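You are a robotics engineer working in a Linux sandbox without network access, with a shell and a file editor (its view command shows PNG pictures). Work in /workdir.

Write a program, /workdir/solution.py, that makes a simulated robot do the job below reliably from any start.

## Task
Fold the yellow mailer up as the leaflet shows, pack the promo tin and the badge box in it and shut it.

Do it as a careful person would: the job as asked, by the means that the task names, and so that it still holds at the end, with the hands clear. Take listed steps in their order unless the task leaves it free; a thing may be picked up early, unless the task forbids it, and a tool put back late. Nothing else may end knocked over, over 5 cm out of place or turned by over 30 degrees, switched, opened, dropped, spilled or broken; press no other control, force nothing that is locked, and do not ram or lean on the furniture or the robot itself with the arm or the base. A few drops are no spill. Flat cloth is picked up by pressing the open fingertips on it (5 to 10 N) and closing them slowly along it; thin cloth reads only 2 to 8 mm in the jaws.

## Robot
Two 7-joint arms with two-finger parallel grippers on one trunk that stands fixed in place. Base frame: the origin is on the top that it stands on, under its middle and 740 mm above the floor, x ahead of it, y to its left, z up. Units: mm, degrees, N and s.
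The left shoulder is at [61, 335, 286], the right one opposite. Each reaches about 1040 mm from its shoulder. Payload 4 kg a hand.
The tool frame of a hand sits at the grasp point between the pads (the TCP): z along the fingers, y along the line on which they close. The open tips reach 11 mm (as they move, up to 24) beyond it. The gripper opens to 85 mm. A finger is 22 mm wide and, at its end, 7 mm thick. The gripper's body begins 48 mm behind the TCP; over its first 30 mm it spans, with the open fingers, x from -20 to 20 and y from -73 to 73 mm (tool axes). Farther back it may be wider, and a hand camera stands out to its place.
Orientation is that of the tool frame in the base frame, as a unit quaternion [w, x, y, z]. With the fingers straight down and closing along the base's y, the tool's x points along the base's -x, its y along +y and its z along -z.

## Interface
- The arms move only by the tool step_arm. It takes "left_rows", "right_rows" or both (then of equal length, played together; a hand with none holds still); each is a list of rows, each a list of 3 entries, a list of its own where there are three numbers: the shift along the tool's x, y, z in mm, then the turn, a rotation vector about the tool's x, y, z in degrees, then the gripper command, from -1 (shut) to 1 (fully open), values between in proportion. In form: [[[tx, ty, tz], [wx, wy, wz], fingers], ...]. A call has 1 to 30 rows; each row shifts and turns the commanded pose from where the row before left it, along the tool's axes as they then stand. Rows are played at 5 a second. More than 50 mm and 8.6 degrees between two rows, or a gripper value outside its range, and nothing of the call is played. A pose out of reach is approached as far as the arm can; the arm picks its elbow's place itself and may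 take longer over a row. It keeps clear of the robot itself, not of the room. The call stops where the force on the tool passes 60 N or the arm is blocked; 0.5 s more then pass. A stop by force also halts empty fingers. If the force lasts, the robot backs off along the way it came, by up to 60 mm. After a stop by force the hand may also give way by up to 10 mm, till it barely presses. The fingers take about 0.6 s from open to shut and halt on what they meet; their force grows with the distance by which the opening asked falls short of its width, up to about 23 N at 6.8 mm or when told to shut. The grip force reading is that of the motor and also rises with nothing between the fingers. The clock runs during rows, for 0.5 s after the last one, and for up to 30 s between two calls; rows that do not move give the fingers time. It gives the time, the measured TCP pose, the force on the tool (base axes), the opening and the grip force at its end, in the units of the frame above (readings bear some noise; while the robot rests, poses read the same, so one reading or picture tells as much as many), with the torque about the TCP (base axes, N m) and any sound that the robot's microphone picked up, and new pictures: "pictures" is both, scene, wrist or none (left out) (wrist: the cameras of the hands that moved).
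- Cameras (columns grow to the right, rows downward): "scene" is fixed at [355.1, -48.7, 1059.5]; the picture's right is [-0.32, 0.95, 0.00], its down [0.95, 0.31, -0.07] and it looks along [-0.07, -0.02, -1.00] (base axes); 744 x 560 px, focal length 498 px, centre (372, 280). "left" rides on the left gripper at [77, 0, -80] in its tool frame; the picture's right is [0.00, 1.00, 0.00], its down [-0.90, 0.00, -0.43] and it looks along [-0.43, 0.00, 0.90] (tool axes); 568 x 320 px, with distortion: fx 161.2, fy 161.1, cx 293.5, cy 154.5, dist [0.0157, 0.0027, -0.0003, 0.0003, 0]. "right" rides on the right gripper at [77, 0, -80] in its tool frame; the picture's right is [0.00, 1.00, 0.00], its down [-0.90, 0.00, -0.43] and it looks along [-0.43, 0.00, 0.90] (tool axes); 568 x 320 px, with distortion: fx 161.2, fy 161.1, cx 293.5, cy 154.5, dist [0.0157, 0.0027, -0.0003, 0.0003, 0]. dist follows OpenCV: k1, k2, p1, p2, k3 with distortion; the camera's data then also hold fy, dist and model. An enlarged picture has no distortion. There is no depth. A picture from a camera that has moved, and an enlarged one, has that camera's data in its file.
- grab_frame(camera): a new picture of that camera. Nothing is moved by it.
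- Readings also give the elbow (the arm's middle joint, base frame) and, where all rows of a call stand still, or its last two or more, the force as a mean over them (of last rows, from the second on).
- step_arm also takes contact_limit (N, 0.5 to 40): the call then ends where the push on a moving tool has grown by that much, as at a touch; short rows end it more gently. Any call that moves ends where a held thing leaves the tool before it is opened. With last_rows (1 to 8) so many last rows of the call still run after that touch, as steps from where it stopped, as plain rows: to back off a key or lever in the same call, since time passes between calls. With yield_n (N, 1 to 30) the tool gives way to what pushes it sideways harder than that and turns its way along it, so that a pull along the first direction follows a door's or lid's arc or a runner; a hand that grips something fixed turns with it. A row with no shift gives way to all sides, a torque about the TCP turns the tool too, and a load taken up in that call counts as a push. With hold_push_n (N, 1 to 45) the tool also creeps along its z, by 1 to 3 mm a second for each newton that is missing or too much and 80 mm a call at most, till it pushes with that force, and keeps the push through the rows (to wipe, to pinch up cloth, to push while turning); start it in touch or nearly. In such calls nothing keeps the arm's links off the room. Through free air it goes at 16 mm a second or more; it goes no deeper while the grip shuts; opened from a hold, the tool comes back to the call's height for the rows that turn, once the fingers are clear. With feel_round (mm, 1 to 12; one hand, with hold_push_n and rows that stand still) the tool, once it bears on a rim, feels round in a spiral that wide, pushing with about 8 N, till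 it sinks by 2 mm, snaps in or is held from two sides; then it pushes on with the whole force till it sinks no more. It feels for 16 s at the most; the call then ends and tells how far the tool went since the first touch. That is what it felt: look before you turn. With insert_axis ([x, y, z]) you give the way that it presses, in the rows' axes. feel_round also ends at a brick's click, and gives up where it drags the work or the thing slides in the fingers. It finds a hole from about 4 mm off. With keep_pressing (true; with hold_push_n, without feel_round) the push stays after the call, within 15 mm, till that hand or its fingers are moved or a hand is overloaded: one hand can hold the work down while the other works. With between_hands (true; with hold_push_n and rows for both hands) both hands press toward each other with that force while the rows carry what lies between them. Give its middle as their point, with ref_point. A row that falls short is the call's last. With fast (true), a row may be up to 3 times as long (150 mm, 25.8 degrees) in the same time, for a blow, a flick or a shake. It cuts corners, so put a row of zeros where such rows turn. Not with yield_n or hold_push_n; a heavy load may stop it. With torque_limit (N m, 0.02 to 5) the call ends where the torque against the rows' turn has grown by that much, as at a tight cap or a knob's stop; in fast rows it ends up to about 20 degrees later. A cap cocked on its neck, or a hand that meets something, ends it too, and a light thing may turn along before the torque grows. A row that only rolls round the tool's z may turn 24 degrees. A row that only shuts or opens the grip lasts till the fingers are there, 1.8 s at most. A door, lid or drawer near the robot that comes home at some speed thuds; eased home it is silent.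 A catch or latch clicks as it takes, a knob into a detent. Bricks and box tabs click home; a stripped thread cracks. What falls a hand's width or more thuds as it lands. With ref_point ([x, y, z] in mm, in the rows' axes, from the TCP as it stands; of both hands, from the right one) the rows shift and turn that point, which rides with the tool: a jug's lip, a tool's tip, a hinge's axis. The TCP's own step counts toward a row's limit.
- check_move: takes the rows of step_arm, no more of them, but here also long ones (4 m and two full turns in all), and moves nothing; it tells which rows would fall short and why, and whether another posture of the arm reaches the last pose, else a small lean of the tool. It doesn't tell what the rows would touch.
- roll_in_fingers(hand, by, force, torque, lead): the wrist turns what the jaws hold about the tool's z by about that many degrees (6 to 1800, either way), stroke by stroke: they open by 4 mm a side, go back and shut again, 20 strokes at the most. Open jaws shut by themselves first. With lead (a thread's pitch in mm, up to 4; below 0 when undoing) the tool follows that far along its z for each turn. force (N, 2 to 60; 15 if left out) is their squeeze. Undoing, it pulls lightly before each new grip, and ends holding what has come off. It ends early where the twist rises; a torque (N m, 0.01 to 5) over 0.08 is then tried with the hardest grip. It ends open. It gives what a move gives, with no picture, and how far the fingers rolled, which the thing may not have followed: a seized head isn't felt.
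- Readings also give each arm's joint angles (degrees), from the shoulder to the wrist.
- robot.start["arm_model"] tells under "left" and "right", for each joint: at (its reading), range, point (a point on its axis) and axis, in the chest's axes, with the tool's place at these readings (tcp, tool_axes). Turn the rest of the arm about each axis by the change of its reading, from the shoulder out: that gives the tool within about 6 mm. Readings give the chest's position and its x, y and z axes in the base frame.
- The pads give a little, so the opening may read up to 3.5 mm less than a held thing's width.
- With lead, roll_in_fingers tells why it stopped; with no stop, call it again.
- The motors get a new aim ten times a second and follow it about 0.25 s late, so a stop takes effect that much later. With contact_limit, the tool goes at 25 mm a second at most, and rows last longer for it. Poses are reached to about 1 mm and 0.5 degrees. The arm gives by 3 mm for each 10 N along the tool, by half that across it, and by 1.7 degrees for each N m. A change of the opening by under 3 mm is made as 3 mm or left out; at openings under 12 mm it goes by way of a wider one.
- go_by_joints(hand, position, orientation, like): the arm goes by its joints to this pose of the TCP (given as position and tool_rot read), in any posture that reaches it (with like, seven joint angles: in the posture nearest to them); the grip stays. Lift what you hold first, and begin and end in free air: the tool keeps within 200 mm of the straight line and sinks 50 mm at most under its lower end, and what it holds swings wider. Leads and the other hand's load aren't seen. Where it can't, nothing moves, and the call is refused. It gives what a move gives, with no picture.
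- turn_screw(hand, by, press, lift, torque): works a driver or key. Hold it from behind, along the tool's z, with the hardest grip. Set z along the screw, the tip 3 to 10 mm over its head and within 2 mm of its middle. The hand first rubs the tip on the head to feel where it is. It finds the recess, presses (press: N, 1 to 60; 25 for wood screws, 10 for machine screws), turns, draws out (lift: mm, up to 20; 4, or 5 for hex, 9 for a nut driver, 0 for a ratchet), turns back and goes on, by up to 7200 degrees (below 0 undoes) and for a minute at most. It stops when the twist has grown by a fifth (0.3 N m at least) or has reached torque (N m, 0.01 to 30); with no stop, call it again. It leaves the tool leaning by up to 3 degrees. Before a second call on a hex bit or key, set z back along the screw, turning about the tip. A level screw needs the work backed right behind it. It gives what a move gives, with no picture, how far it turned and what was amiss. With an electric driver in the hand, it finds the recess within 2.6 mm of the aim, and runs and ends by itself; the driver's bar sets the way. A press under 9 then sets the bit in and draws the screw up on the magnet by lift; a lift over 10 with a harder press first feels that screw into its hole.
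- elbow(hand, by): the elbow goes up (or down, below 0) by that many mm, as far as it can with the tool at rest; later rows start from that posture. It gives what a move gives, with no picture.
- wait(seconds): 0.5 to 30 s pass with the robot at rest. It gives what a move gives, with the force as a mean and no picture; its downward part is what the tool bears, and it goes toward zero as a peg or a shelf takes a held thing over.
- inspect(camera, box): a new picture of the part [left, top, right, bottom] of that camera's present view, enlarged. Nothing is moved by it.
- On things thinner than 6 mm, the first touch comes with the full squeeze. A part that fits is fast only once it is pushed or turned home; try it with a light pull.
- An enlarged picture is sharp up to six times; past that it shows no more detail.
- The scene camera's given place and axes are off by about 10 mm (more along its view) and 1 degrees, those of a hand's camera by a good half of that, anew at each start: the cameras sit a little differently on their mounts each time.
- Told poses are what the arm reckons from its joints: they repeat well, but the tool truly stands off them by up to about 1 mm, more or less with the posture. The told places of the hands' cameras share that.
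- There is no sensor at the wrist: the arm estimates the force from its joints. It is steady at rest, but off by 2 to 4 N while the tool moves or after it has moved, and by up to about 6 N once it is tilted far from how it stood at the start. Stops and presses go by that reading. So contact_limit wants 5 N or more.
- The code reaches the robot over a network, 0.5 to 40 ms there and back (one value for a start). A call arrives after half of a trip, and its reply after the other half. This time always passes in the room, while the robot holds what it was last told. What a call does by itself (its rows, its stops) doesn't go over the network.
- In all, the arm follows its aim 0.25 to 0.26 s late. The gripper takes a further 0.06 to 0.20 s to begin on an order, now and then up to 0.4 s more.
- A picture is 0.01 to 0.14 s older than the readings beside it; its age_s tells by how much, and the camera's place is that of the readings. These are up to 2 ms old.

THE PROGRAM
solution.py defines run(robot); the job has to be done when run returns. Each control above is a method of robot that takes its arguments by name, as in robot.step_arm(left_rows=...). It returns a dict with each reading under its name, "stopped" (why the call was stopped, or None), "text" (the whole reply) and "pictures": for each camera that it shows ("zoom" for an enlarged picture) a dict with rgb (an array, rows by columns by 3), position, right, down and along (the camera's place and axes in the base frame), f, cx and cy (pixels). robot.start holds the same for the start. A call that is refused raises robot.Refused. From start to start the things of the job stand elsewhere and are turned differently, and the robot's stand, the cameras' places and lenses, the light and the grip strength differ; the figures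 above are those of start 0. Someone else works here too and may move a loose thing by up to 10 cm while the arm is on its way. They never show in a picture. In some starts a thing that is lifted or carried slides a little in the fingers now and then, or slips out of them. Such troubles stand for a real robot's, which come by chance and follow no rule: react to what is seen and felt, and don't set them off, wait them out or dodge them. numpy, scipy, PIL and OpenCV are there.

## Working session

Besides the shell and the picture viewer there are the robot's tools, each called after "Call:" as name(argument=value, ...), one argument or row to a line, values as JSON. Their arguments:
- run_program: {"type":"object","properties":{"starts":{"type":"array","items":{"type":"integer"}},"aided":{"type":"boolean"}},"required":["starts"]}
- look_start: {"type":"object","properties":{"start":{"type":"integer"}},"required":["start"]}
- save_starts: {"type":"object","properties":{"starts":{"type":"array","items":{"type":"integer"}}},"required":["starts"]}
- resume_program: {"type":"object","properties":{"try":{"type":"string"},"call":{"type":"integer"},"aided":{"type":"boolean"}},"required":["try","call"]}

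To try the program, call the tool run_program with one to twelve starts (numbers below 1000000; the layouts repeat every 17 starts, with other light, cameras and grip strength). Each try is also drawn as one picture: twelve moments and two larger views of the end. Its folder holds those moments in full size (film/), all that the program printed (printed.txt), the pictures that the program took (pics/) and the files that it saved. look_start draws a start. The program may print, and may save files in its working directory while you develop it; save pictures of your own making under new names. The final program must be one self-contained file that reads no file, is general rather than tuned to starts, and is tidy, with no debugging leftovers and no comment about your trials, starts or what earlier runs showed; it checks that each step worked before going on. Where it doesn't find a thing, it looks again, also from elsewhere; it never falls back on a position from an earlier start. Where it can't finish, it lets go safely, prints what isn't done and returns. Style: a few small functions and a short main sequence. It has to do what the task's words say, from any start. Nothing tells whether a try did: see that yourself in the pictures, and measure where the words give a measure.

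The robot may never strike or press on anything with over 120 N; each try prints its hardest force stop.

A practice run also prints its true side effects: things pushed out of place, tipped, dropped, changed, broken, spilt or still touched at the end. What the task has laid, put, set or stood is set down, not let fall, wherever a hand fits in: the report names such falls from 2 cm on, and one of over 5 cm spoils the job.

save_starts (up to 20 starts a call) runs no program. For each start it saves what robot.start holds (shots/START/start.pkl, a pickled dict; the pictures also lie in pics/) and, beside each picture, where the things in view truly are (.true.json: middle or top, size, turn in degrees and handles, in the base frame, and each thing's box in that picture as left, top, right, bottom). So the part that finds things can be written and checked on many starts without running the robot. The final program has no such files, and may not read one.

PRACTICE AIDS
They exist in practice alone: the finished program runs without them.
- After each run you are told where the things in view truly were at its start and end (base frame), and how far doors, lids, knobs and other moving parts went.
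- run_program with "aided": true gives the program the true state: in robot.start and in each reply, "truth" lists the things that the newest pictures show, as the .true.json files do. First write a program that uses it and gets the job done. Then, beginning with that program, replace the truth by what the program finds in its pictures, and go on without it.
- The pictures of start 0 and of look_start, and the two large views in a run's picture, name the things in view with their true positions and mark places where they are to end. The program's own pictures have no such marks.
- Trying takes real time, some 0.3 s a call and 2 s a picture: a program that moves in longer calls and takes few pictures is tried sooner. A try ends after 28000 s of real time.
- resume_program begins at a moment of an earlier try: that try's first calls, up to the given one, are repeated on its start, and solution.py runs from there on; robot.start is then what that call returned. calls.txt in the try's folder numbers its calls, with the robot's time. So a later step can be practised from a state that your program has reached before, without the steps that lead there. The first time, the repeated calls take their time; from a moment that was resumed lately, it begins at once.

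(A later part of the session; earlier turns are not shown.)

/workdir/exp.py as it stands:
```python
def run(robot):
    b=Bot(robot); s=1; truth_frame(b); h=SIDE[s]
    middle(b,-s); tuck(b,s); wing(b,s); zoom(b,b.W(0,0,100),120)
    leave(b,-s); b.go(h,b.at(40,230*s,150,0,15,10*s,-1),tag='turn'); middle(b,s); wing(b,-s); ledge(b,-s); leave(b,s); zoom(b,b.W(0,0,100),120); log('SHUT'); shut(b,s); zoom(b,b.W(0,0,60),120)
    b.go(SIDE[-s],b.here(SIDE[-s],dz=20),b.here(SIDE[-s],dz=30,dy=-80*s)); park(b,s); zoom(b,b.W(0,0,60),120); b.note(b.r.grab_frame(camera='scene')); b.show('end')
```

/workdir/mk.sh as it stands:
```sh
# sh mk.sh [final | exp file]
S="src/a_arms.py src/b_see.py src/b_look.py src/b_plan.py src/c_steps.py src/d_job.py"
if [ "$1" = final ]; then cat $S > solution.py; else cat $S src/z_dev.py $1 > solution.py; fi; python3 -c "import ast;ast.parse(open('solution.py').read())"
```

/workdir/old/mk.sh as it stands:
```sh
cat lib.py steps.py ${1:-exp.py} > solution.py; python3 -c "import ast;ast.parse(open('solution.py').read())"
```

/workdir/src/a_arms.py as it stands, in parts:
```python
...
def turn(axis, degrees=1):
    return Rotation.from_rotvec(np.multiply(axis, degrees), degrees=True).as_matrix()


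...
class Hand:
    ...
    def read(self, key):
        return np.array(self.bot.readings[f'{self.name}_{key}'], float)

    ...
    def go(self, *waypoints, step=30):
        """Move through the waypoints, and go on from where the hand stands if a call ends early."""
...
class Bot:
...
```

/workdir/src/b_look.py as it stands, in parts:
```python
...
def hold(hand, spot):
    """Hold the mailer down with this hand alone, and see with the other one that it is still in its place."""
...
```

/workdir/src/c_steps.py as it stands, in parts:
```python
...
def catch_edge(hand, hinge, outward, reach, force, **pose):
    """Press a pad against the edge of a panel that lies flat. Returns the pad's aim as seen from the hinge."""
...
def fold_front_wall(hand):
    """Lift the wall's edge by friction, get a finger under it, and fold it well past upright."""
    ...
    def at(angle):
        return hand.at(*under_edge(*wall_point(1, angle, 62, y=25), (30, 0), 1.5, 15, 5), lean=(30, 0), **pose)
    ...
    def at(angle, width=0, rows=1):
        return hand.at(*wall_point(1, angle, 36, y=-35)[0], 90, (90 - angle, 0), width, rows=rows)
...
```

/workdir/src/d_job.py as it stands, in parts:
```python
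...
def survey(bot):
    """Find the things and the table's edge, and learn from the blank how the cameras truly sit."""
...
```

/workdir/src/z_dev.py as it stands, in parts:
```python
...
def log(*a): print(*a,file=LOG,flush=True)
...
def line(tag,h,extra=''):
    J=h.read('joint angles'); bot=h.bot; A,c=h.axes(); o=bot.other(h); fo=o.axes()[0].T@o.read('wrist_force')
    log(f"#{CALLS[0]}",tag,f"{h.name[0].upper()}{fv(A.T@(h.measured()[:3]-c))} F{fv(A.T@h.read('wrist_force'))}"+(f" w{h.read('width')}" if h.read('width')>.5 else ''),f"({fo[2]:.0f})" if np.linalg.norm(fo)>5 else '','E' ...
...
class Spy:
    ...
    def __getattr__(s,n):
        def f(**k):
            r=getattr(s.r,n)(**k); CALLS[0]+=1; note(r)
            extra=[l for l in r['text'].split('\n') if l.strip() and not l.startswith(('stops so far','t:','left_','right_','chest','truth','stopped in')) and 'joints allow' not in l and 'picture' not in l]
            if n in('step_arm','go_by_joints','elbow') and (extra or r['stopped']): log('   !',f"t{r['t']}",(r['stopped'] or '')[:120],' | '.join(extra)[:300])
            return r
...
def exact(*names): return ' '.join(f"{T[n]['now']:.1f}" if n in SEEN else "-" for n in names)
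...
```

```bash
cd /workdir && cat src/b_look.py | sed -n 1,75p; cat src/z_dev.py src/exp.py mkexp.sh mkst.py; sed -n 20,90p runs/081_start123/calls.txt | tr '\n' ';' | sed 's/step_arm/s/g; s/ s / /g'
```

```text
# ---------------------------------------------------------------- looking and holding

SPOTS = {  # where shut fingers hold the mailer down: their way there, heading, lean and force
    'blank': ([(-30, 15, 150), (-30, 15, 25), (-30, 15, 8)], 170, (0, 5), 42),
    'front corner': ([(33, 70, 150), (33, 70, 25), (33, 70, 8)], 0, (15, 0), 30),
    'between ears': ([(0, 62, 150), (0, 62, 25), (0, 62, 8)], 0, (0, 9), 28),
    'floor': ([(0, 45, 150), (0, 45, 25), (0, 45, 8)], 0, (0, 5), 28),
    'ears': ([(-2.5, 88, 150), (-2.5, 88, 75)], 90, (5, 10), 12),
    'wall top': ([(6, 89, 110), (6, 89, 85), (6, 89, 72)], 0, (3, 0), 35),
    'between items': ([(45, 60, 150), (45, 0, 100), (38, 0, 78), (20, 0, 40), (16, 0, 26)], 0, (15, 10), 35),
    'rim': ([(5, 170, 122), (5, 120, 100), (5, 89, 92), (5, 89, 81)], -90, (0, 85), 25)}


def park(hand):
    """Up and out to the hand's own side, from where its camera sees the mailer."""
    place = hand.at(-20, 220, 200)
    if hand.side == hand.sign:  # the blank is not turned yet
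        place = hand.at(370, hand.bot.mailer.pose[1] + 280 * hand.sign, 190, on=BASE)
    hand.go(hand.up_to(170), place)
    swing, tilt = hand.read('joint angles')[:2]
    if abs(swing) > 110 or tilt < 0:  # the elbow has gone over the top
        hand.home()
        hand.go(place)
    hand.told = np.array([*hand.measured()[:3], *hand.told[3:]])  # small errors add up over many rows


def release(hand):
    if hand.spot:
        (way, yaw, lean, _), hand.spot = SPOTS[hand.spot], None
        hand.go(hand.at(*way[-1], yaw, lean, rows=3), *[hand.at(*point, yaw, lean) for point in way[-2::-1]])
        park(hand)


def hold(hand, spot):
    """Hold the mailer down with this hand alone, and see with the other one that it is still in its place."""
    if hand.spot != spot:
        bot, (way, yaw, lean, force) = hand.bot, SPOTS[spot]
        for each in bot.hands:
            release(each)
        hand.spot = spot
        hand.go(*[hand.at(*point, yaw, lean) for point in way[:-1]], hand.at(*way[-1], yaw, lean, rows=3))
        hand.press(force)
        if look(bot.other(hand)) > 12 or not hand.spot:
            raise Trouble('the mailer has moved')


def let_go(bot):
    """Set down what is carried and draw both hands back."""
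    for hand in sorted(bot.hands, key=lambda hand: bool(hand.spot)):
        for _ in range(2):
            try:
                if hand.load:
                    put_back(hand)
                elif hand.spot:
                    release(hand)
                elif np.linalg.norm(hand.aim[:2] - bot.mailer.pose[:2]) < 200 or hand.aim[2] < 100:
                    opened = max(hand.width, hand.read('width') + 25)
                    hand.go(hand.by(width=min(85, opened), rows=4))
                    hand.go((hand.aim + [*(90 * shank(hand.aim[4:])), 0, 0, 0], hand.width, 1), step=12)
                park(hand)
                break
            except Trouble:
                continue


def overview(hand, z):
    """Pictures of the whole table, with the camera turned three ways."""
    views = []
    for x, y, heading in ((260, 30, -90), (285, 0, 0), (250, 250, 90)):
        hand.go(hand.at(x, y * hand.sign - 40, z, heading * hand.sign, on=BASE))
        views.append(hand.view())
    return views



# ---- dev
import sys,pickle,json
LOG=open('log.txt','w'); T={}; SEEN=set(); SHOTS=[]
def log(*a): print(*a,file=LOG,flush=True)
def note(r):
    if 'truth' not in r: return
    SEEN.clear()
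    for t in r.get('truth',[]):
        n=t['name'].replace('yellow mailer ','')
        if n in T and n in('yellow mailer','promo tin','badge box') and np.linalg.norm(np.subtract(t['centre'],T[n]['centre']))>12 and abs(t['centre'][2]-T[n]['centre'][2])<3 and t['centre'][2]<15: log('   JUMP',n,T[n]['centre'],T[n]['yaw'],'->',t['centre'],t['yaw'])
        T[n]=t; SEEN.add(n)
fv=lambda v:'['+' '.join(f'{x:.1f}' for x in v)+']'
SHOWN={}
def angles(bot,everything=False):
    ab=lambda n:''.join(w[0] for w in n.split()) if ' ' in n else n
    o=[]
    for n in sorted(SEEN):
        if 'now' in T[n] and (abs(T[n]['now']-SHOWN.get(n,0))>2.5 or everything and abs(T[n]['now'])>2): SHOWN[n]=T[n]['now']; o.append(f"{ab(n)}={T[n]['now']:.0f}")
    if 'yellow mailer' in SEEN:
        m=T['yellow mailer']; A,c=frame(bot.mailer.pose); d=A.T@(np.array(m['centre'])-c); da=(m['yaw']-90-bot.mailer.pose[2]+90)%180-90
        if np.hypot(*d[:2])>1.5 or abs(da)>1 or m['tilt']: o.append(f"M[{d[0]:.0f},{d[1]:.0f},{d[2]:.0f}|{da:.0f}|{m['tilt']}]")
    return ' '.join(o)
def caller():
    f=sys._getframe(2); names=[]
    while f.f_code.co_name in('play','go','bear','press','wrapped','catch_edge','<lambda>'): names.append(f.f_code.co_name); f=f.f_back
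    return f"{f.f_code.co_name}+{f.f_lineno-f.f_code.co_firstlineno}",names
def line(tag,h,extra=''):
    J=h.read('joint angles'); bot=h.bot; A,c=h.axes(); o=bot.other(h); fo=o.axes()[0].T@o.read('wrist_force')
    log(f"#{CALLS[0]}",tag,f"{h.name[0].upper()}{fv(A.T@(h.measured()[:3]-c))} F{fv(A.T@h.read('wrist_force'))}"+(f" w{h.read('width')}" if h.read('width')>.5 else ''),f"({fo[2]:.0f})" if np.linalg.norm(fo)>5 else '','E'+fv(h.measured()-h.reachable(h.aim)) if tag.startswith(('park','raise_side+8')) or VERBOSE else '',extra,angles(bot),"J"+str(J.round().astype(int).tolist()) if abs(J[6])>165 or abs(J[0])>90 or J[1]<3 or abs(J[2])>150 or abs(J[4])>150 or abs(J[5])>113 or h.read('elbow')[2]<130 else '')
CALLS=[0]; VERBOSE=[]
class Spy:
    def __init__(s,r): s.r=r; s.start=r.start; s.Refused=r.Refused; note(r.start)
    def __getattr__(s,n):
        def f(**k):
            r=getattr(s.r,n)(**k); CALLS[0]+=1; note(r)
            extra=[l for l in r['text'].split('\n') if l.strip() and not l.startswith(('stops so far','t:','left_','right_','chest','truth','stopped in')) and 'joints allow' not in l and 'picture' not in l]
            if n in('step_arm','go_by_joints','elbow') and (extra or r['stopped']): log('   !',f"t{r['t']}",(r['stopped'] or '')[:120],' | '.join(extra)[:300])
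            return r
        return f
def wrap(name):
    orig=getattr(Hand,name)
    def wrapped(h,*a,**k):
        tag,via=caller()
        try: r=orig(h,*a,**k)
        except Trouble as e:
            if 'bear' not in via: line(tag,h,'TROUBLE')
            raise
        if 'bear' not in via: line(tag,h,'' if name=='go' else f'bear {r}')
        return r
    setattr(Hand,name,wrapped)
wrap('go'); wrap('bear')
def true_pose(name): return np.array([*T[name]['centre'][:2],T[name]['yaw']-90.])
def tname(k): return k if isinstance(k,str) else ('right ' if k[1]>0 else 'left ')+k[0].replace('wing','lid wing')
def ab(n): return ''.join(w[0] for w in n.split()) if ' ' in n else n
_view=Hand.view
def view(hand):
    v=_view(hand); bot=hand.bot; p=v.picture; f=sys._getframe(1)
    while f.f_code.co_name.startswith('<'): f=f.f_back
    SHOTS.append(dict(tag=f.f_code.co_name,hand=hand.name,pic={**p,'rgb':cv2.imencode('.png',p['rgb'])[1].tobytes()},truth=dict(T),seen=set(SEEN),call=CALLS[0],width=hand.read('width'),mount=hand.mount.copy(),bulk=bot.other(hand).bulk(),
        state=[(t.pose.copy(),dict(t.shape),set(t.loose)) for t in (bot.mailer,*bot.items)]))
    pickle.dump(SHOTS[-1],open(f'shot{len(SHOTS)-1:03d}.pkl','wb'))
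    return v
Hand.view=view
_fit=fit
def fit(thing,views,*a):
    q=_fit(thing,views,*a); n='yellow mailer' if thing.name=='mailer' else thing.name; o=''
    if sys._getframe(1).f_code.co_name=='grasp_offset': o='inhand'+fv(thing.pose)
    elif n in SEEN:
        d=thing.pose-true_pose(n); d[2]=off_heading(d[2],0,360 if thing.name=='mailer' else 180); o='err'+fv(d)
    else: o='at'+fv(thing.pose)
    for k in sorted(thing.loose,key=str):
        t=T.get(tname(k),{}).get('now'); o+=f" {ab(tname(k))}{thing.shape[k]:.0f}"+(f"/{t:.0f}" if t is not None and tname(k) in SEEN and abs(t-thing.shape[k])>5 else '')
    if q>.2 or len(views)<3: log(f'== #{CALLS[0]} shot{len(SHOTS)-1} {thing.name} q{q:.2f}',o)
    return q
_let_go=let_go
def let_go(bot):
    log('LET GO',repr(sys.exc_info()[1])); _let_go(bot)
_insist=insist
def insist(bot,act,check,**k):
    log('CHECKPOINT',CALLS[0],sys._getframe(1).f_code.co_name)
    pickle.dump(dict(things=[(t.pose,t.shape,t.loose) for t in (bot.mailer,*bot.items)],hands=[(h.side,h.mount,h.spot,h.aim,h.width) for h in bot.hands],edge=bot.table_end),open(f'state{CALLS[0]}.pkl','wb'))
    def checked():
        r=check()
        if not r: log('CHECK FAILED')
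        return r
    _insist(bot,act,checked,**k)
def resumed(robot,path):
    import base64
    bot=Bot(Spy(robot)); S=pickle.loads(base64.b64decode(path)); bot.table_end=S['edge']
    for t,st in zip((bot.mailer,*bot.items),S['things']): t.pose,t.shape,t.loose=st
    for h,st in zip(bot.hands,S['hands']): h.side,h.mount,h.spot,h.aim,h.width=st; h.told=h.aim
    return bot
def zoom(bot,P,half=62,cam='scene'):
    p=bot.robot.grab_frame(camera=cam)['pictures'][cam]; A,c=frame(bot.mailer.pose); d=c+A@P-p['position']; z=d@p['along']
    u,v=p['cx']+p['f']*(d@p['right'])/z,p['cy']+p['f']*(d@p['down'])/z; h,w=p['rgb'].shape[:2]
    u=min(max(u,half),w-half); hh=half*h/w; v=min(max(v,hh),h-hh)
    bot.robot.inspect(camera=cam,box=[int(u-half),int(v-hh),int(u+half),int(v+hh)])
def exact(*names): return ' '.join(f"{T[n]['now']:.1f}" if n in SEEN else "-" for n in names)
_run=run
def run(robot): _run(Spy(robot))
def run(robot):
    bot=resumed(robot,S); L,R=bot.hands
    for h in bot.hands: h.aim=h.told=h.measured(); h.spot=None; h.width=0
    line('start',L,angles(bot,True))
    go0=Hand.go
    def go(h,*w,step=30):
        if sys._getframe(1).f_code.co_name=='roll_side' and len(w)>5:
            for x in w[:9]: go0(h,x,step=step)
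            go0(h,*w[9:],step=step)
        else: go0(h,*w,step=step)
    Hand.go=go
    s=R.side
    look(R,{('outer wall',s):50,('wall top',s):40,('inner wall',s):62,'front wall':50,'back wall':40})
    lock_sides(bot)
# sh mkexp.sh RUN N : build an experiment (src/exp.py) with S = checkpoint state N of RUN
(echo "S='$(base64 -w0 runs/$1/state$2.pkl)'"; cat src/exp.py) > /tmp/exp_full.py; sh mk.sh /tmp/exp_full.py
"""python3 mkst.py RUN CALL : state file from the offline replay (belief after that picture)"""
import sys,pickle
O=pickle.load(open(f'/tmp/replay_{sys.argv[1]}.pkl','rb')); o=[o for o in O if o['call']==int(sys.argv[2])][0]
pickle.dump(dict(things=o['after'],hands=o['hands'],edge=o['edge']),open(f'/workdir/runs/{sys.argv[1]}/state{sys.argv[2]}.pkl','wb'))
20 72.1 s;21 73.0 s;22 74.0 s;23 74.0 grab_frame;24 78.1 s;25 79.0 s;26 79.9 s;27 80.8 s;28 81.9 s;29 82.8 s;30 83.7 s;31 84.6 s;32 85.5 s;33 86.6 s;34 87.9 s;35 90.0 s;36 93.4 s;37 95.8 s;38 102.2 s;39 103.1 s;40 103.1 grab_frame;41 109.8 s;42 111.5 s;43 112.8 s;44 113.9 s;45 114.8 s;46 115.7 s;47 115.7 grab_frame;48 119.8 s;49 120.7 s;50 121.6 s;51 122.8 s;52 123.7 s;53 124.5 s;54 125.5 s;55 126.4 s;56 127.3 s;57 128.6 s;58 130.7 s;59 134.0 s;60 136.3 s;61 142.7 s;62 143.6 s;63 143.6 grab_frame;64 150.2 s;65 151.9 s;66 153.2 s;67 154.3 s;68 155.2 s;69 156.1 s;70 157.0 s;71 157.0 grab_frame;72 161.2 s;73 162.1 s;74 163.0 s;75 164.1 s;76 165.0 s;77 165.9 s;78 166.8 s;79 167.7 s;80 168.6 s;81 171.5 s;82 173.4 s;83 179.1 s;84 181.0 s;85 181.7 s;86 185.5 s;87 185.5 grab_frame;88 187.9 s;89 194.3 s;90 200.1 s;
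```

```bash
cd /workdir && cat > src/exp.py <<'EOF'
def run(robot):
    bot=Bot(Spy(robot)); survey(bot)
    sense=1 if bot.mailer.pose[2]>0 else -1
    other,hand=bot.hands[::sense]
    hold(other,'blank')
    hinge, pose = np.array([59, 25, 1.5]), dict(yaw=90, width=30, finger=1)
    arm = catch_edge(hand, hinge, X, 69, 18, lean=(8, 0), **pose)
    log('arm',arm); line('holder',other)
    try:
        for a in np.arange(1,30,1.5):
            hand.go(hand.at(*(hinge + turn(-Y, a) @ arm), lean=(8, 0), **pose),step=5)
            line('   holder',other,f'a={a} '+exact('front wall')+str(T['yellow mailer']['centre'])+str(other.read('moment')))
    except Trouble as e: log(e); line('holder',other)
EOF
sh mk.sh src/exp.py
```

```text
(no output)
```

Call:
run_program(
  starts=[123],
  aided=true,
)

```text
start 123: the program ran to its end; ended at 104 s after 54 calls; force stops 0; side effects: mailer is still touched; mailer front is still touched; picture: runs/082_start123/film.png
truly, at the start (base frame, mm): yellow mailer middle [285.0, -117.0, 2.0], turned 117.0 degrees; promo tin middle [145.0, 207.0, 10.0], turned -63.0 degrees; yellow mailer inside top [281.0, -119.0, 3.0], turned 117.0 degrees; badge box middle [228.0, -387.0, 10.0], turned -40.0 degrees; yellow mailer front wall middle [365.0, -76.0, 2.0], turned to 0.0 degrees (shut 90.0, open 0.0); yellow mailer left front ear middle [417.0, -180.0, 2.0], turned to -0.0 degrees (shut 90.0, open 0.0); yellow mailer left inner wall middle [373.0, -290.0, 2.0], turned to 0.0 degrees (shut 90.0, open 0.0); yellow mailer left wall top middle [358.0, -260.0, 2.0], turned to 0.0 degrees (shut 90.0, open 0.0); yellow mailer right front ear middle [311.0, 27.0, 2.0], turned to -0.0 degrees (shut 90.0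, open 0.0); yellow mailer left outer wall middle [342.0, -229.0, 2.0], turned to -0.0 degrees (shut 90.0, open 0.0); yellow mailer left back ear middle [258.0, -261.0, 2.0], turned to 0.0 degrees (shut 90.0, open 0.0); yellow mailer right outer wall middle [228.0, -6.0, 2.0], turned to -0.0 degrees (shut 90.0, open 0.0); yellow mailer left lid wing middle [172.0, -293.0, 2.0], turned to 0.0 degrees (shut 90.0, open 0.0)
truly, at the end (base frame, mm): yellow mailer middle [283.0, -119.0, 2.0], turned 116.0 degrees; promo tin middle [145.0, 207.0, 10.0], turned -63.0 degrees; yellow mailer inside top [279.0, -121.0, 3.0], turned 116.0 degrees; badge box middle [228.0, -387.0, 10.0], turned -40.0 degrees; yellow mailer front wall middle [361.0, -80.0, 14.0], turned to 22.8 degrees (shut 90.0, open 0.0); yellow mailer back wall middle [202.0, -160.0, 2.0], turned to 0.0 degrees (shut 90.0, open 0.0); yellow mailer left front ear middle [412.0, -185.0, 13.0], turned to -0.0 degrees (shut 90.0, open 0.0); yellow mailer right outer wall middle [227.0, -7.0, 2.0], turned to 0.0 degrees (shut 90.0, open 0.0); yellow mailer right back ear middle [151.0, -55.0, 2.0], turned to 0.0 degrees (shut 90.0, open 0.0); yellow mailer right front ear middle [309.0, 23.0, 13.0], turned to 0.0 degrees (shut 90.0, open 0.0); yellow mailer right wall top middle [212.0, 24.0, 2.0], turned to -0.0 degrees (shut 90.0, open 0.0); yellow mailer left outer wall middle [339.0, -231.0, 2.0], turned to 0.0 degrees (shut 90.0, open 0.0); yellow mailer left back ear middle [255.0, -263.0, 2.0], turned to 0.0 degrees (shut 90.0, open 0.0); yellow mailer lid middle [122.0, -199.0, 2.0], turned to -0.0 degrees (shut 90.0, open 0.0); yellow mailer right lid wing middle [75.0, -105.0, 2.0], turned to 0.0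 degrees (shut 90.0, open 0.0); yellow mailer left wall top middle [354.0, -262.0, 2.0], turned to -0.0 degrees (shut 90.0, open 0.0)
truly, parts that move: yellow mailer front wall turns from 90 (shut) to 0 (open) degrees: 0 at the start, 0 to 22.8 on the way, 22.8 at the end; yellow mailer left front ear turns from 90 (shut) to 0 (open) degrees: -0 at the start, -0 to -0 on the way, -0 at the end; yellow mailer left inner wall turns from 90 (shut) to 0 (open) degrees: 0 at the start, 0 to 0 on the way, 0 at the end; yellow mailer left wall top turns from 90 (shut) to 0 (open) degrees: 0 at the start, 0 to 0 on the way, -0 at the end; yellow mailer right front ear turns from 90 (shut) to 0 (open) degrees: -0 at the start, -0 to -0 on the way, 0 at the end; yellow mailer left outer wall turns from 90 (shut) to 0 (open) degrees: -0 at the start, -0 to -0 on the way, 0 at the end; yellow mailer left back ear turns from 90 (shut) to 0 (open) degrees: 0 at the start, 0 to 0 on the way, 0 at the end; yellow mailer right outer wall turns from 90 (shut) to 0 (open) degrees: -0 at the start, -0 to -0 on the way, 0 at the end
```

```bash
cd /workdir && d=$(ls -d runs/082*) && sed -n '/hold+7/,$p' $d/log.txt | cut -c1-200
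```

```text
#18 hold+7 L[-32.3 16.4 7.0] F[0.4 -0.4 0.2]     
#23 hold+8 L[-32.4 16.1 2.4] F[1.1 3.2 39.8]   bear True  
== #24 shot6 mailer q1.00 err[0.6 -0.8 0.3]
#25 run+6 R[113.2 25.8 2.9] F[1.5 1.8 1.0] w29.9 (40)    
#28 run+6 R[114.6 25.6 1.8] F[0.5 1.7 4.9] w29.9 (40)  bear True  
#34 run+6 R[102.7 27.0 2.6] F[17.0 4.3 -1.1] w32.5 (39)  bear True M[-2,-0,2|-0|0] 
arm [45.67122425  0.71071086 -1.53      ]
#34 holder L[-33.1 15.7 2.4] F[-0.9 2.6 38.8] (-1)   M[-2,-0,2|-0|0] 
#35 run+10 R[102.5 26.9 2.9] F[17.1 4.2 -1.1] w32.5 (39)   M[-2,-0,2|-0|0] 
#35    holder L[-33.1 15.6 2.4] F[-0.8 2.6 39.0] (-1)  a=1.0 1.3[284.0, -119.0, 2.0][ 0.15  0.37 -0.13] M[-2,-0,2|-0|0] 
#36 run+10 R[102.2 27.0 5.2] F[17.4 4.7 -1.2] w32.5 (39)   fw=3 M[-2,-0,2|-0|0] 
#36    holder L[-33.4 15.6 2.4] F[-1.3 2.6 38.9] (-1)  a=2.5 3.1[284.0, -119.0, 2.0][ 0.14  0.38 -0.15] M[-2,-0,2|-0|0] 
#37 run+10 R[102.2 27.2 5.7] F[16.6 5.2 -1.4] w32.5 (39)   M[-2,-0,2|-0|0] 
#37    holder L[-33.6 15.8 2.4] F[-1.3 2.5 39.0] (-1)  a=4.0 3.6[284.0, -119.0, 2.0][ 0.16  0.37 -0.12] M[-2,-0,2|-0|0] 
#38 run+10 R[102.0 27.0 7.6] F[16.1 5.3 -1.1] w32.5 (39)   M[-2,-0,2|-0|0] 
#38    holder L[-33.6 15.8 2.4] F[-1.4 2.5 38.9] (-1)  a=5.5 5.2[284.0, -119.0, 2.0][ 0.14  0.38 -0.12] M[-2,-0,2|-0|0] 
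#39 run+10 R[101.7 27.4 8.2] F[15.9 5.3 -0.9] w32.5 (39)   fw=6 M[-3,0,2|-0|0] 
#39    holder L[-33.7 15.7 2.4] F[-1.4 2.5 38.8] (-1)  a=7.0 5.9[283.0, -119.0, 2.0][ 0.13  0.38 -0.11] M[-3,0,2|-0|0] 
#40 run+10 R[101.4 27.2 10.0] F[15.4 5.2 -1.1] w32.5 (39)   M[-3,0,2|-0|0] 
#40    holder L[-33.8 15.7 2.4] F[-1.5 2.5 38.9] (-1)  a=8.5 7.7[283.0, -119.0, 2.0][ 0.16  0.38 -0.08] M[-3,0,2|-0|0] 
#41 run+10 R[101.6 27.2 10.6] F[15.8 4.9 -1.6] w32.5 (39)   M[-3,0,2|-0|0] 
#41    holder L[-33.8 15.7 2.4] F[-1.5 2.5 38.9] (-2)  a=10.0 8.3[283.0, -119.0, 2.0][ 0.15  0.34 -0.07] M[-3,0,2|-0|0] 
#42 run+10 R[101.0 27.1 11.9] F[15.2 4.7 -1.5] w32.5 (39)   fw=9 M[-3,0,2|-0|0] 
#42    holder L[-33.9 15.8 2.4] F[-1.8 2.5 38.7] (-2)  a=11.5 9.4[283.0, -119.0, 2.0][ 0.16  0.34 -0.06] M[-3,0,2|-0|0] 
#43 run+10 R[100.8 27.1 12.7] F[15.2 4.8 -1.7] w32.5 (39)   M[-3,0,2|-0|0] 
#43    holder L[-33.9 15.7 2.4] F[-1.7 2.3 38.8] (-2)  a=13.0 10.1[283.0, -119.0, 2.0][ 0.17  0.39 -0.08] M[-3,0,2|-0|0] 
#44 run+10 R[100.6 27.3 14.4] F[14.7 4.5 -1.7] w32.5 (39)   M[-3,0,2|-0|0] 
#44    holder L[-34.0 15.7 2.4] F[-1.8 2.5 38.8] (-2)  a=14.5 11.6[283.0, -119.0, 2.0][ 0.15  0.38 -0.06] M[-3,0,2|-0|0] 
#45 run+10 R[100.4 27.3 14.9] F[15.0 4.5 -1.4] w32.5 (39)   fw=12 M[-3,0,2|-0|0] 
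#45    holder L[-34.0 15.7 2.4] F[-2.0 2.5 38.9] (-1)  a=16.0 12.1[283.0, -119.0, 2.0][ 0.14  0.37 -0.07] M[-3,0,2|-0|0] 
#46 run+10 R[99.9 27.2 16.1] F[14.9 4.5 -1.5] w32.5 (39)   M[-3,0,2|-0|0] 
#46    holder L[-34.0 15.7 2.4] F[-1.8 2.5 38.9] (-2)  a=17.5 13.4[283.0, -119.0, 2.0][ 0.14  0.36 -0.07] M[-3,0,2|-0|0] 
#47 run+10 R[99.7 27.2 17.6] F[15.5 4.5 -1.2] w32.5 (39)   fw=15 M[-3,0,2|-0|0] 
#47    holder L[-34.1 15.7 2.4] F[-2.0 2.5 38.8] (-1)  a=19.0 14.7[283.0, -119.0, 2.0][ 0.16  0.38 -0.08] M[-3,0,2|-0|0] 
#48 run+10 R[99.5 27.2 18.1] F[15.8 4.5 -1.1] w32.5 (39)   M[-3,0,2|-0|0] 
#48    holder L[-34.1 15.7 2.4] F[-2.0 2.4 38.8] (-1)  a=20.5 15.2[283.0, -119.0, 2.0][ 0.15  0.37 -0.03] M[-3,0,2|-0|0] 
#49 run+10 R[98.8 27.3 20.4] F[15.7 4.9 0.0] w32.5 (39)   M[-3,0,2|-0|0] 
#49    holder L[-34.2 15.7 2.4] F[-2.1 2.4 38.8] (0)  a=22.0 17.2[283.0, -119.0, 2.0][ 0.15  0.37 -0.04] M[-3,0,2|-0|0] 
#50 run+10 R[98.4 27.2 21.0] F[15.8 4.8 0.2] w32.5 (39)   fw=18 M[-3,0,2|-0|0] 
#50    holder L[-34.3 15.6 2.4] F[-2.3 2.4 38.8] (0)  a=23.5 18.1[283.0, -119.0, 2.0][ 0.17  0.36 -0.05] M[-3,0,2|-0|0] 
#51 run+10 R[97.9 27.2 22.2] F[15.4 5.0 0.5] w32.5 (39)   M[-3,0,2|-0|0] 
#51    holder L[-34.3 15.6 2.4] F[-2.3 2.4 38.7] (1)  a=25.0 19.1[283.0, -119.0, 2.0][ 0.13  0.36 -0.03] M[-3,0,2|-0|0] 
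#52 run+10 R[97.5 27.1 23.5] F[15.4 4.9 0.5] w32.5 (39)   M[-3,0,2|-0|0] 
#52    holder L[-34.1 15.7 2.4] F[-2.5 2.4 38.8] (1)  a=26.5 20.3[283.0, -119.0, 2.0][ 0.15  0.35 -0.02] M[-3,0,2|-0|0] 
#53 run+10 R[96.9 27.2 24.5] F[14.8 5.3 0.3] w32.5 (39)   fw=22 M[-3,0,2|-0|0] 
#53    holder L[-34.1 15.7 2.4] F[-2.4 2.5 38.7] (0)  a=28.0 21.6[283.0, -119.0, 2.0][ 0.12  0.37 -0.04] M[-3,0,2|-0|0] 
#54 run+10 R[96.3 27.5 25.9] F[14.6 4.9 0.8] w32.0 (39)   M[-3,0,2|-1|0] 
#54    holder L[-34.1 15.7 2.4] F[-2.5 2.4 38.8] (1)  a=29.5 22.8[283.0, -119.0, 2.0][ 0.15  0.36 -0.04] M[-3,0,2|-1|0] 
```

```bash
cd /workdir && cat > src/exp.py <<'EOF'
def run(robot):
    bot=Bot(Spy(robot)); survey(bot)
    sense=1 if bot.mailer.pose[2]>0 else -1
    other,hand=bot.hands[::sense]
    hold(other,'blank')
    try: fold_front_wall(hand)
    except Trouble as e: log(e); line('holder',other); log(bot.readings['text'][:900])
EOF
sh mk.sh src/exp.py
```

```text
(no output)
```

Call:
run_program(
  starts=[123,122],
  aided=true,
)

```text
start 123: the program ran to its end; ended at 102 s after 40 calls; force stops 0; side effects: mailer is still touched; picture: runs/083_start123/film.png
truly, at the start (base frame, mm): yellow mailer middle [285.0, -117.0, 2.0], turned 117.0 degrees; promo tin middle [145.0, 207.0, 10.0], turned -63.0 degrees; yellow mailer inside top [281.0, -119.0, 3.0], turned 117.0 degrees; badge box middle [228.0, -387.0, 10.0], turned -40.0 degrees; yellow mailer front wall middle [365.0, -76.0, 2.0], turned to 0.0 degrees (shut 90.0, open 0.0); yellow mailer left front ear middle [417.0, -180.0, 2.0], turned to -0.0 degrees (shut 90.0, open 0.0); yellow mailer left inner wall middle [373.0, -290.0, 2.0], turned to 0.0 degrees (shut 90.0, open 0.0); yellow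 mailer left wall top middle [358.0, -260.0, 2.0], turned to 0.0 degrees (shut 90.0, open 0.0); yellow mailer right front ear middle [311.0, 27.0, 2.0], turned to -0.0 degrees (shut 90.0, open 0.0); yellow mailer left outer wall middle [342.0, -229.0, 2.0], turned to -0.0 degrees (shut 90.0, open 0.0); yellow mailer left back ear middle [258.0, -261.0, 2.0], turned to 0.0 degrees (shut 90.0, open 0.0); yellow mailer right outer wall middle [228.0, -6.0, 2.0], turned to -0.0 degrees (shut 90.0, open 0.0); yellow mailer left lid wing middle [172.0, -293.0, 2.0], turned to 0.0 degrees (shut 90.0, open 0.0)
truly, at the end (base frame, mm): yellow mailer middle [283.0, -120.0, 2.0], turned 116.0 degrees; promo tin middle [145.0, 207.0, 10.0], turned -63.0 degrees; yellow mailer inside top [279.0, -121.0, 3.0], turned 116.0 degrees; badge box middle [228.0, -387.0, 10.0], turned -40.0 degrees; yellow mailer back wall middle [201.0, -160.0, 2.0], turned to 0.0 degrees (shut 90.0, open 0.0); yellow mailer front wall middle [351.0, -86.0, 27.0], turned to 56.1 degrees (shut 90.0, open 0.0); yellow mailer right outer wall middle [227.0, -7.0, 2.0], turned to 0.0 degrees (shut 90.0, open 0.0); yellow mailer right back ear middle [151.0, -55.0, 2.0], turned to 0.0 degrees (shut 90.0, open 0.0); yellow mailer left front ear middle [402.0, -190.0, 27.0], turned to -0.0 degrees (shut 90.0, open 0.0); yellow mailer right front ear middle [299.0, 18.0, 27.0], turned to 0.0 degrees (shut 90.0, open 0.0); yellow mailer right wall top middle [212.0, 24.0, 2.0], turned to -0.0 degrees (shut 90.0, open 0.0); yellow mailer left back ear middle [254.0, -263.0, 2.0], turned to 0.0 degrees (shut 90.0, open 0.0); yellow mailer left outer wall middle [338.0, -232.0, 2.0], turned to 0.0 degrees (shut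 90.0, open 0.0); yellow mailer lid middle [122.0, -199.0, 2.0], turned to -0.0 degrees (shut 90.0, open 0.0); yellow mailer right lid wing middle [75.0, -105.0, 2.0], turned to 0.0 degrees (shut 90.0, open 0.0); yellow mailer right inner wall middle [197.0, 55.0, 2.0], turned to -0.0 degrees (shut 90.0, open 0.0)
truly, parts that move: yellow mailer front wall turns from 90 (shut) to 0 (open) degrees: 0 at the start, 0 to 112.6 on the way, 56.1 at the end; yellow mailer left front ear turns from 90 (shut) to 0 (open) degrees: -0 at the start, -0 to -0 on the way, -0 at the end; yellow mailer left inner wall turns from 90 (shut) to 0 (open) degrees: 0 at the start, 0 to 0 on the way, 0 at the end; yellow mailer left wall top turns from 90 (shut) to 0 (open) degrees: 0 at the start, 0 to 0 on the way, -0 at the end; yellow mailer right front ear turns from 90 (shut) to 0 (open) degrees: -0 at the start, -0 to -0 on the way, 0 at the end; yellow mailer left outer wall turns from 90 (shut) to 0 (open) degrees: -0 at the start, -0 to -0 on the way, 0 at the end; yellow mailer left back ear turns from 90 (shut) to 0 (open) degrees: 0 at the start, 0 to 0 on the way, 0 at the end; yellow mailer right outer wall turns from 90 (shut) to 0 (open) degrees: -0 at the start, -0 to -0 on the way, 0 at the end

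start 122: the program ran to its end; ended at 102 s after 40 calls; force stops 0; side effects: mailer is still touched; picture: runs/083_start122/film.png
truly, at the start (base frame, mm): yellow mailer middle [228.0, -77.0, 2.0], turned 103.0 degrees; promo tin middle [152.0, 239.0, 10.0], turned -137.0 degrees; yellow mailer inside top [224.0, -78.0, 3.0], turned 103.0 degrees; badge box middle [205.0, -372.0, 10.0], turned -47.0 degrees; yellow mailer left inner wall middle [273.0, -266.0, 2.0], turned to 0.0 degrees (shut 90.0, open 0.0); yellow mailer left wall top middle [265.0, -232.0, 2.0], turned to 0.0 degrees (shut 90.0, open 0.0); yellow mailer left front ear middle [342.0, -169.0, 2.0], turned to -0.0 degrees (shut 90.0, open 0.0); yellow mailer left outer wall middle [257.0, -198.0, 2.0], turned to -0.0 degrees (shut 90.0, open 0.0); yellow mailer front wall middle [316.0, -56.0, 2.0], turned to 0.0 degrees (shut 90.0, open 0.0); yellow mailer right front ear middle [288.0, 57.0, 2.0], turned to -0.0 degrees (shut 90.0, open 0.0); yellow mailer left back ear middle [168.0, -211.0, 2.0], turned to 0.0 degrees (shut 90.0, open 0.0)
truly, at the end (base frame, mm): yellow mailer middle [225.0, -78.0, 2.0], turned 102.0 degrees; promo tin middle [152.0, 239.0, 10.0], turned -137.0 degrees; yellow mailer inside top [221.0, -79.0, 3.0], turned 102.0 degrees; badge box middle [205.0, -372.0, 10.0], turned -47.0 degrees; yellow mailer back wall middle [137.0, -98.0, 2.0], turned to 0.1 degrees (shut 90.0, open 0.0); yellow mailer front wall middle [300.0, -62.0, 27.0], turned to 55.9 degrees (shut 90.0, open 0.0); yellow mailer right outer wall middle [198.0, 44.0, 2.0], turned to 0.5 degrees (shut 90.0, open 0.0); yellow mailer left front ear middle [324.0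, -176.0, 27.0], turned to 0.0 degrees (shut 90.0, open 0.0); yellow mailer right back ear middle [113.0, 16.0, 2.0], turned to 0.0 degrees (shut 90.0, open 0.0); yellow mailer right front ear middle [274.0, 51.0, 27.0], turned to 0.0 degrees (shut 90.0, open 0.0); yellow mailer left outer wall middle [252.0, -201.0, 2.0], turned to 0.0 degrees (shut 90.0, open 0.0); yellow mailer right wall top middle [191.0, 78.0, 2.0], turned to -0.0 degrees (shut 90.0, open 0.0); yellow mailer left back ear middle [163.0, -211.0, 2.0], turned to 0.0 degrees (shut 90.0, open 0.0); yellow mailer lid middle [50.0, -117.0, 2.0], turned to -0.1 degrees (shut 90.0, open 0.0); yellow mailer right lid wing middle [27.0, -14.0, 2.0], turned to -0.0 degrees (shut 90.0, open 0.0); yellow mailer left wall top middle [260.0, -235.0, 2.0], turned to -0.0 degrees (shut 90.0, open 0.0)
truly, parts that move: yellow mailer left inner wall turns from 90 (shut) to 0 (open) degrees: 0 at the start, 0 to 0 on the way, 0 at the end; yellow mailer left wall top turns from 90 (shut) to 0 (open) degrees: 0 at the start, 0 to 0 on the way, -0 at the end; yellow mailer left front ear turns from 90 (shut) to 0 (open) degrees: -0 at the start, -0 to -0 on the way, 0 at the end; yellow mailer left outer wall turns from 90 (shut) to 0 (open) degrees: -0 at the start, -0 to -0 on the way, 0 at the end; yellow mailer front wall turns from 90 (shut) to 0 (open) degrees: 0 at the start, 0 to 112.2 on the way, 55.9 at the end; yellow mailer right front ear turns from 90 (shut) to 0 (open) degrees: -0 at the start, -0 to -0 on the way, 0 at the end; yellow mailer left back ear turns from 90 (shut) to 0 (open) degrees: 0 at the start, 0 to 0 on the way, 0 at the end; yellow mailer right inner wall turns from 90 (shut) to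 0 (open) degrees: 0 at the start, 0 to 0 on the way, 0 at the end
```

```bash
cd /workdir && for d in runs/083*; do echo $d; sed -n '/hold+7/,$p' $d/log.txt | cut -c1-260; done
```

```text
runs/083_start122
#18 hold+7 L[-28.2 14.5 6.5] F[1.5 -0.9 -0.3]     
#22 hold+8 L[-28.2 14.7 2.9] F[1.0 2.6 38.5]   bear True  
== #23 shot6 mailer q1.00 err[0.9 0.4 0.6]
#24 fold_front_wall+3 R[112.7 24.3 5.3] F[1.1 0.4 0.7] w30.0 (39)    
#28 fold_front_wall+3 R[113.2 24.1 2.4] F[0.3 0.9 4.1] w30.0 (39)  bear True  
#35 fold_front_wall+3 R[101.3 26.6 3.1] F[16.9 1.4 -1.2] w32.3 (39)  bear True M[-4,-0,2|-1|0] 
#36 fold_front_wall+4 R[87.8 26.4 40.1] F[14.6 3.1 5.1] w32.3 (39)   fw=38 M[-4,-0,2|-2|0] 
#37 fold_front_wall+5 R[118.6 24.7 11.3] F[-0.2 -0.7 -0.1] w30.0 (39)   fw=13 M[-4,-0,2|-2|0] 
#38 fold_front_wall+9 R[22.2 24.4 56.4] F[5.3 1.2 -2.4] w30.8 (39)   fw=112 M[-4,-0,2|-2|0] 
#39 fold_front_wall+10 R[75.3 24.6 45.8] F[-1.5 1.2 0.8] w30.0 (39)   fw=56 M[-4,-0,2|-2|0] 
#40 fold_front_wall+11 R[95.5 24.2 65.8] F[-1.6 0.6 -1.2] w30.0 (39)   M[-4,-0,2|-2|0] 
runs/083_start123
#18 hold+7 L[-33.1 16.1 7.7] F[-1.1 -1.2 0.6]     
#22 hold+8 L[-33.2 15.8 2.4] F[0.5 3.9 39.4]   bear True  
== #23 shot6 mailer q0.99 err[0.5 -0.9 0.2]
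#24 fold_front_wall+3 R[114.0 24.7 4.5] F[2.1 0.2 -0.1] w29.9 (40)    
#28 fold_front_wall+3 R[114.8 24.7 1.8] F[1.2 0.4 4.0] w29.9 (40)  bear True  
#35 fold_front_wall+3 R[101.8 27.3 2.8] F[17.0 0.8 -0.6] w32.5 (39)  bear False M[-3,0,2|-1|0] 
#36 fold_front_wall+4 R[88.7 27.5 38.6] F[17.1 2.3 5.2] w32.5 (38)   fw=36 M[-3,-1,2|-1|0] 
#37 fold_front_wall+5 R[120.2 24.6 10.5] F[0.6 2.3 0.9] w29.9 (39)   fw=13 M[-3,-1,2|-1|0] 
#38 fold_front_wall+9 R[22.4 24.3 56.2] F[5.7 1.9 1.2] w30.4 (39)   fw=113 M[-3,-1,2|-1|0] 
#39 fold_front_wall+10 R[76.0 24.7 44.9] F[2.8 2.1 1.0] w29.9 (39)   fw=56 M[-3,-1,2|-1|0] 
#40 fold_front_wall+11 R[96.4 24.4 65.5] F[0.5 3.0 -1.6] w29.9 (38)   M[-3,-1,2|-1|0] 
```

```bash
cd /workdir && cat > src/exp.py <<'EOF'
def run(robot):
    s=robot.start
    print(s.get('stopped')); print('\n'.join(l for l in s['text'].split('\n') if not l.startswith('truth'))[:1500])
    for t in s.get('truth',[]):
        if t['name'] in('yellow mailer','yellow mailer front wall'): print(t)
EOF
sh mk.sh src/exp.py
```

```text
(no output)
```

Call:
resume_program(
  try="081_start123",
  call=34,
  aided=true,
)

```text
start 123: the program ran to its end; ended at 88 s after 0 calls; force stops 1, the hardest at 60 N; side effects: mailer is still touched; picture: runs/084_start123/film.png
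truly, at the start (base frame, mm): yellow mailer middle [285.0, -117.0, 2.0], turned 117.0 degrees; promo tin middle [145.0, 207.0, 10.0], turned -63.0 degrees; yellow mailer inside top [281.0, -119.0, 3.0], turned 117.0 degrees; badge box middle [228.0, -387.0, 10.0], turned -40.0 degrees; yellow mailer front wall middle [365.0, -76.0, 2.0], turned to 0.0 degrees (shut 90.0, open 0.0); yellow mailer left front ear middle [417.0, -180.0, 2.0], turned to -0.0 degrees (shut 90.0, open 0.0); yellow mailer left inner wall middle [373.0, -290.0, 2.0], turned to 0.0 degrees (shut 90.0, open 0.0); yellow mailer left wall top middle [358.0, -260.0, 2.0], turned to 0.0 degrees (shut 90.0, open 0.0); yellow mailer right front ear middle [311.0, 27.0, 2.0], turned to -0.0 degrees (shut 90.0, open 0.0); yellow mailer left outer wall middle [342.0, -229.0, 2.0], turned to -0.0 degrees (shut 90.0, open 0.0); yellow mailer left back ear middle [258.0, -261.0, 2.0], turned to 0.0 degrees (shut 90.0, open 0.0); yellow mailer right outer wall middle [228.0, -6.0, 2.0], turned to -0.0 degrees (shut 90.0, open 0.0); yellow mailer left lid wing middle [172.0, -293.0, 2.0], turned to 0.0 degrees (shut 90.0, open 0.0)
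truly, at the end (base frame, mm): yellow mailer middle [280.0, -120.0, 2.0], turned 116.0 degrees; promo tin middle [145.0, 207.0, 10.0], turned -63.0 degrees; yellow mailer inside top [277.0, -121.0, 3.0], turned 116.0 degrees; badge box middle [228.0, -387.0, 10.0], turned -40.0 degrees; yellow mailer front wall middle [361.0, -80.0, 2.0], turned to -0.0 degrees (shut 90.0, open 0.0); yellow mailer back wall middle [199.0, -160.0, 2.0], turned to 0.1 degrees (shut 90.0, open 0.0); yellow mailer left front ear middle [412.0, -184.0, 2.0], turned to 0.0 degrees (shut 90.0, open 0.0); yellow mailer right outer wall middle [225.0, -7.0, 2.0], turned to 0.3 degrees (shut 90.0, open 0.0); yellow mailer right back ear middle [149.0, -55.0, 2.0], turned to 0.1 degrees (shut 90.0, open 0.0); yellow mailer right front ear middle [309.0, 24.0, 2.0], turned to 0.0 degrees (shut 90.0, open 0.0); yellow mailer left outer wall middle [335.0, -232.0, 2.0], turned to 0.4 degrees (shut 90.0, open 0.0); yellow mailer right wall top middle [210.0, 24.0, 2.0], turned to -0.0 degrees (shut 90.0, open 0.0); yellow mailer left back ear middle [252.0, -263.0, 2.0], turned to 0.5 degrees (shut 90.0, open 0.0); yellow mailer lid middle [119.0, -199.0, 2.0], turned to -0.1 degrees (shut 90.0, open 0.0); yellow mailer left wall top middle [351.0, -263.0, 2.0], turned to -0.0 degrees (shut 90.0, open 0.0); yellow mailer right lid wing middle [72.0, -105.0, 2.0], turned to 0.0 degrees (shut 90.0, open 0.0)
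truly, parts that move: yellow mailer front wall turns from 90 (shut) to 0 (open) degrees: 0 at the start, 0 to 1.2 on the way, -0 at the end; yellow mailer left front ear turns from 90 (shut) to 0 (open) degrees: -0 at the start, -0 to -0 on the way, 0 at the end; yellow mailer left inner wall turns from 90 (shut) to 0 (open) degrees: 0 at the start, 0 to 0 on the way, 0 at the end; yellow mailer left wall top turns from 90 (shut) to 0 (open) degrees: 0 at the start, 0 to 0 on the way, -0 at the end; yellow mailer right front ear turns from 90 (shut) to 0 (open) degrees: -0 at the start, -0 to -0 on the way, 0 at the end; yellow mailer left outer wall turns from 90 (shut) to 0 (open) degrees: -0 at the start, -0 to 0.4 on the way, 0.4 at the end; yellow mailer left back ear turns from 90 (shut) to 0 (open) degrees: 0 at the start, 0 to 0.5 on the way, 0.5 at the end; yellow mailer right outer wall turns from 90 (shut) to 0 (open) degrees: -0 at the start, -0 to 0.3 on the way, 0.3 at the end
None
t: 87.9
left_position: [247.3, -116.3, 26.2]
left_tool_rot: [0.011, -0.145, 0.988, -0.051]
left_wrist_force: [-6.9, 6.2, 44.5]
left_mean force: [-6.91, 6.44, 44.26]
left_moment: [0.03, 0.38, -0.07]
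left_width: 0.0
left_finger_force: 22.4
left_joint angles: [45.2, 47.8, -33.7, 104.3, 45.0, 35.3, 57.4]
left_elbow: [282.0, 115.1, 571.1]
right_position: [391.2, -94.0, 27.1]
right_tool_rot: [0.045, 0.851, -0.523, -0.028]
right_wrist_force: [2.2, -0.2, -1.0]
right_mean force: [2.19, -0.15, -1.0]
right_moment: [-0.14, 0.19, -0.08]
right_width: 54.9
right_finger_force: 0.0
right_joint angles: [30.8, 41.3, -5.5, 107.6, 4.5, 37.4, -102.0]
right_elbow: [301.0, -193.0, 602.0]
left joints allow a turn about the tool's z of: [140.0, -330.0]
right joints allow a turn about the tool's z of: [100.0, -330.0]
chest position: [-0.0, -0.0, 285.6]
chest axes: [[1.0, 0.0, 0.0004], [0.0, 1.0, -0.0002], [-0.0004, 0.0002, 1.0]]
stops so far: 1, the hardest at 60 N
{'name': 'yellow mailer', 'centre': [280.0, -120.0, 2.0], 'size': [186.0, 118.0, 3.0], 'yaw': 116.0, 'tilt': 0, 'foot_top_z': [0.0, 3.0]}
{'name': 'yellow mailer front wall', 'centre': [361.0, -80.0, 2.0], 'moves': 'turns', 'axis': [0.44, -0.9, 0.0], 'pivot': [333.0, -93.0, 2.0], 'now': -0.0, 'shut_open': [90.0, 0.0]}
```

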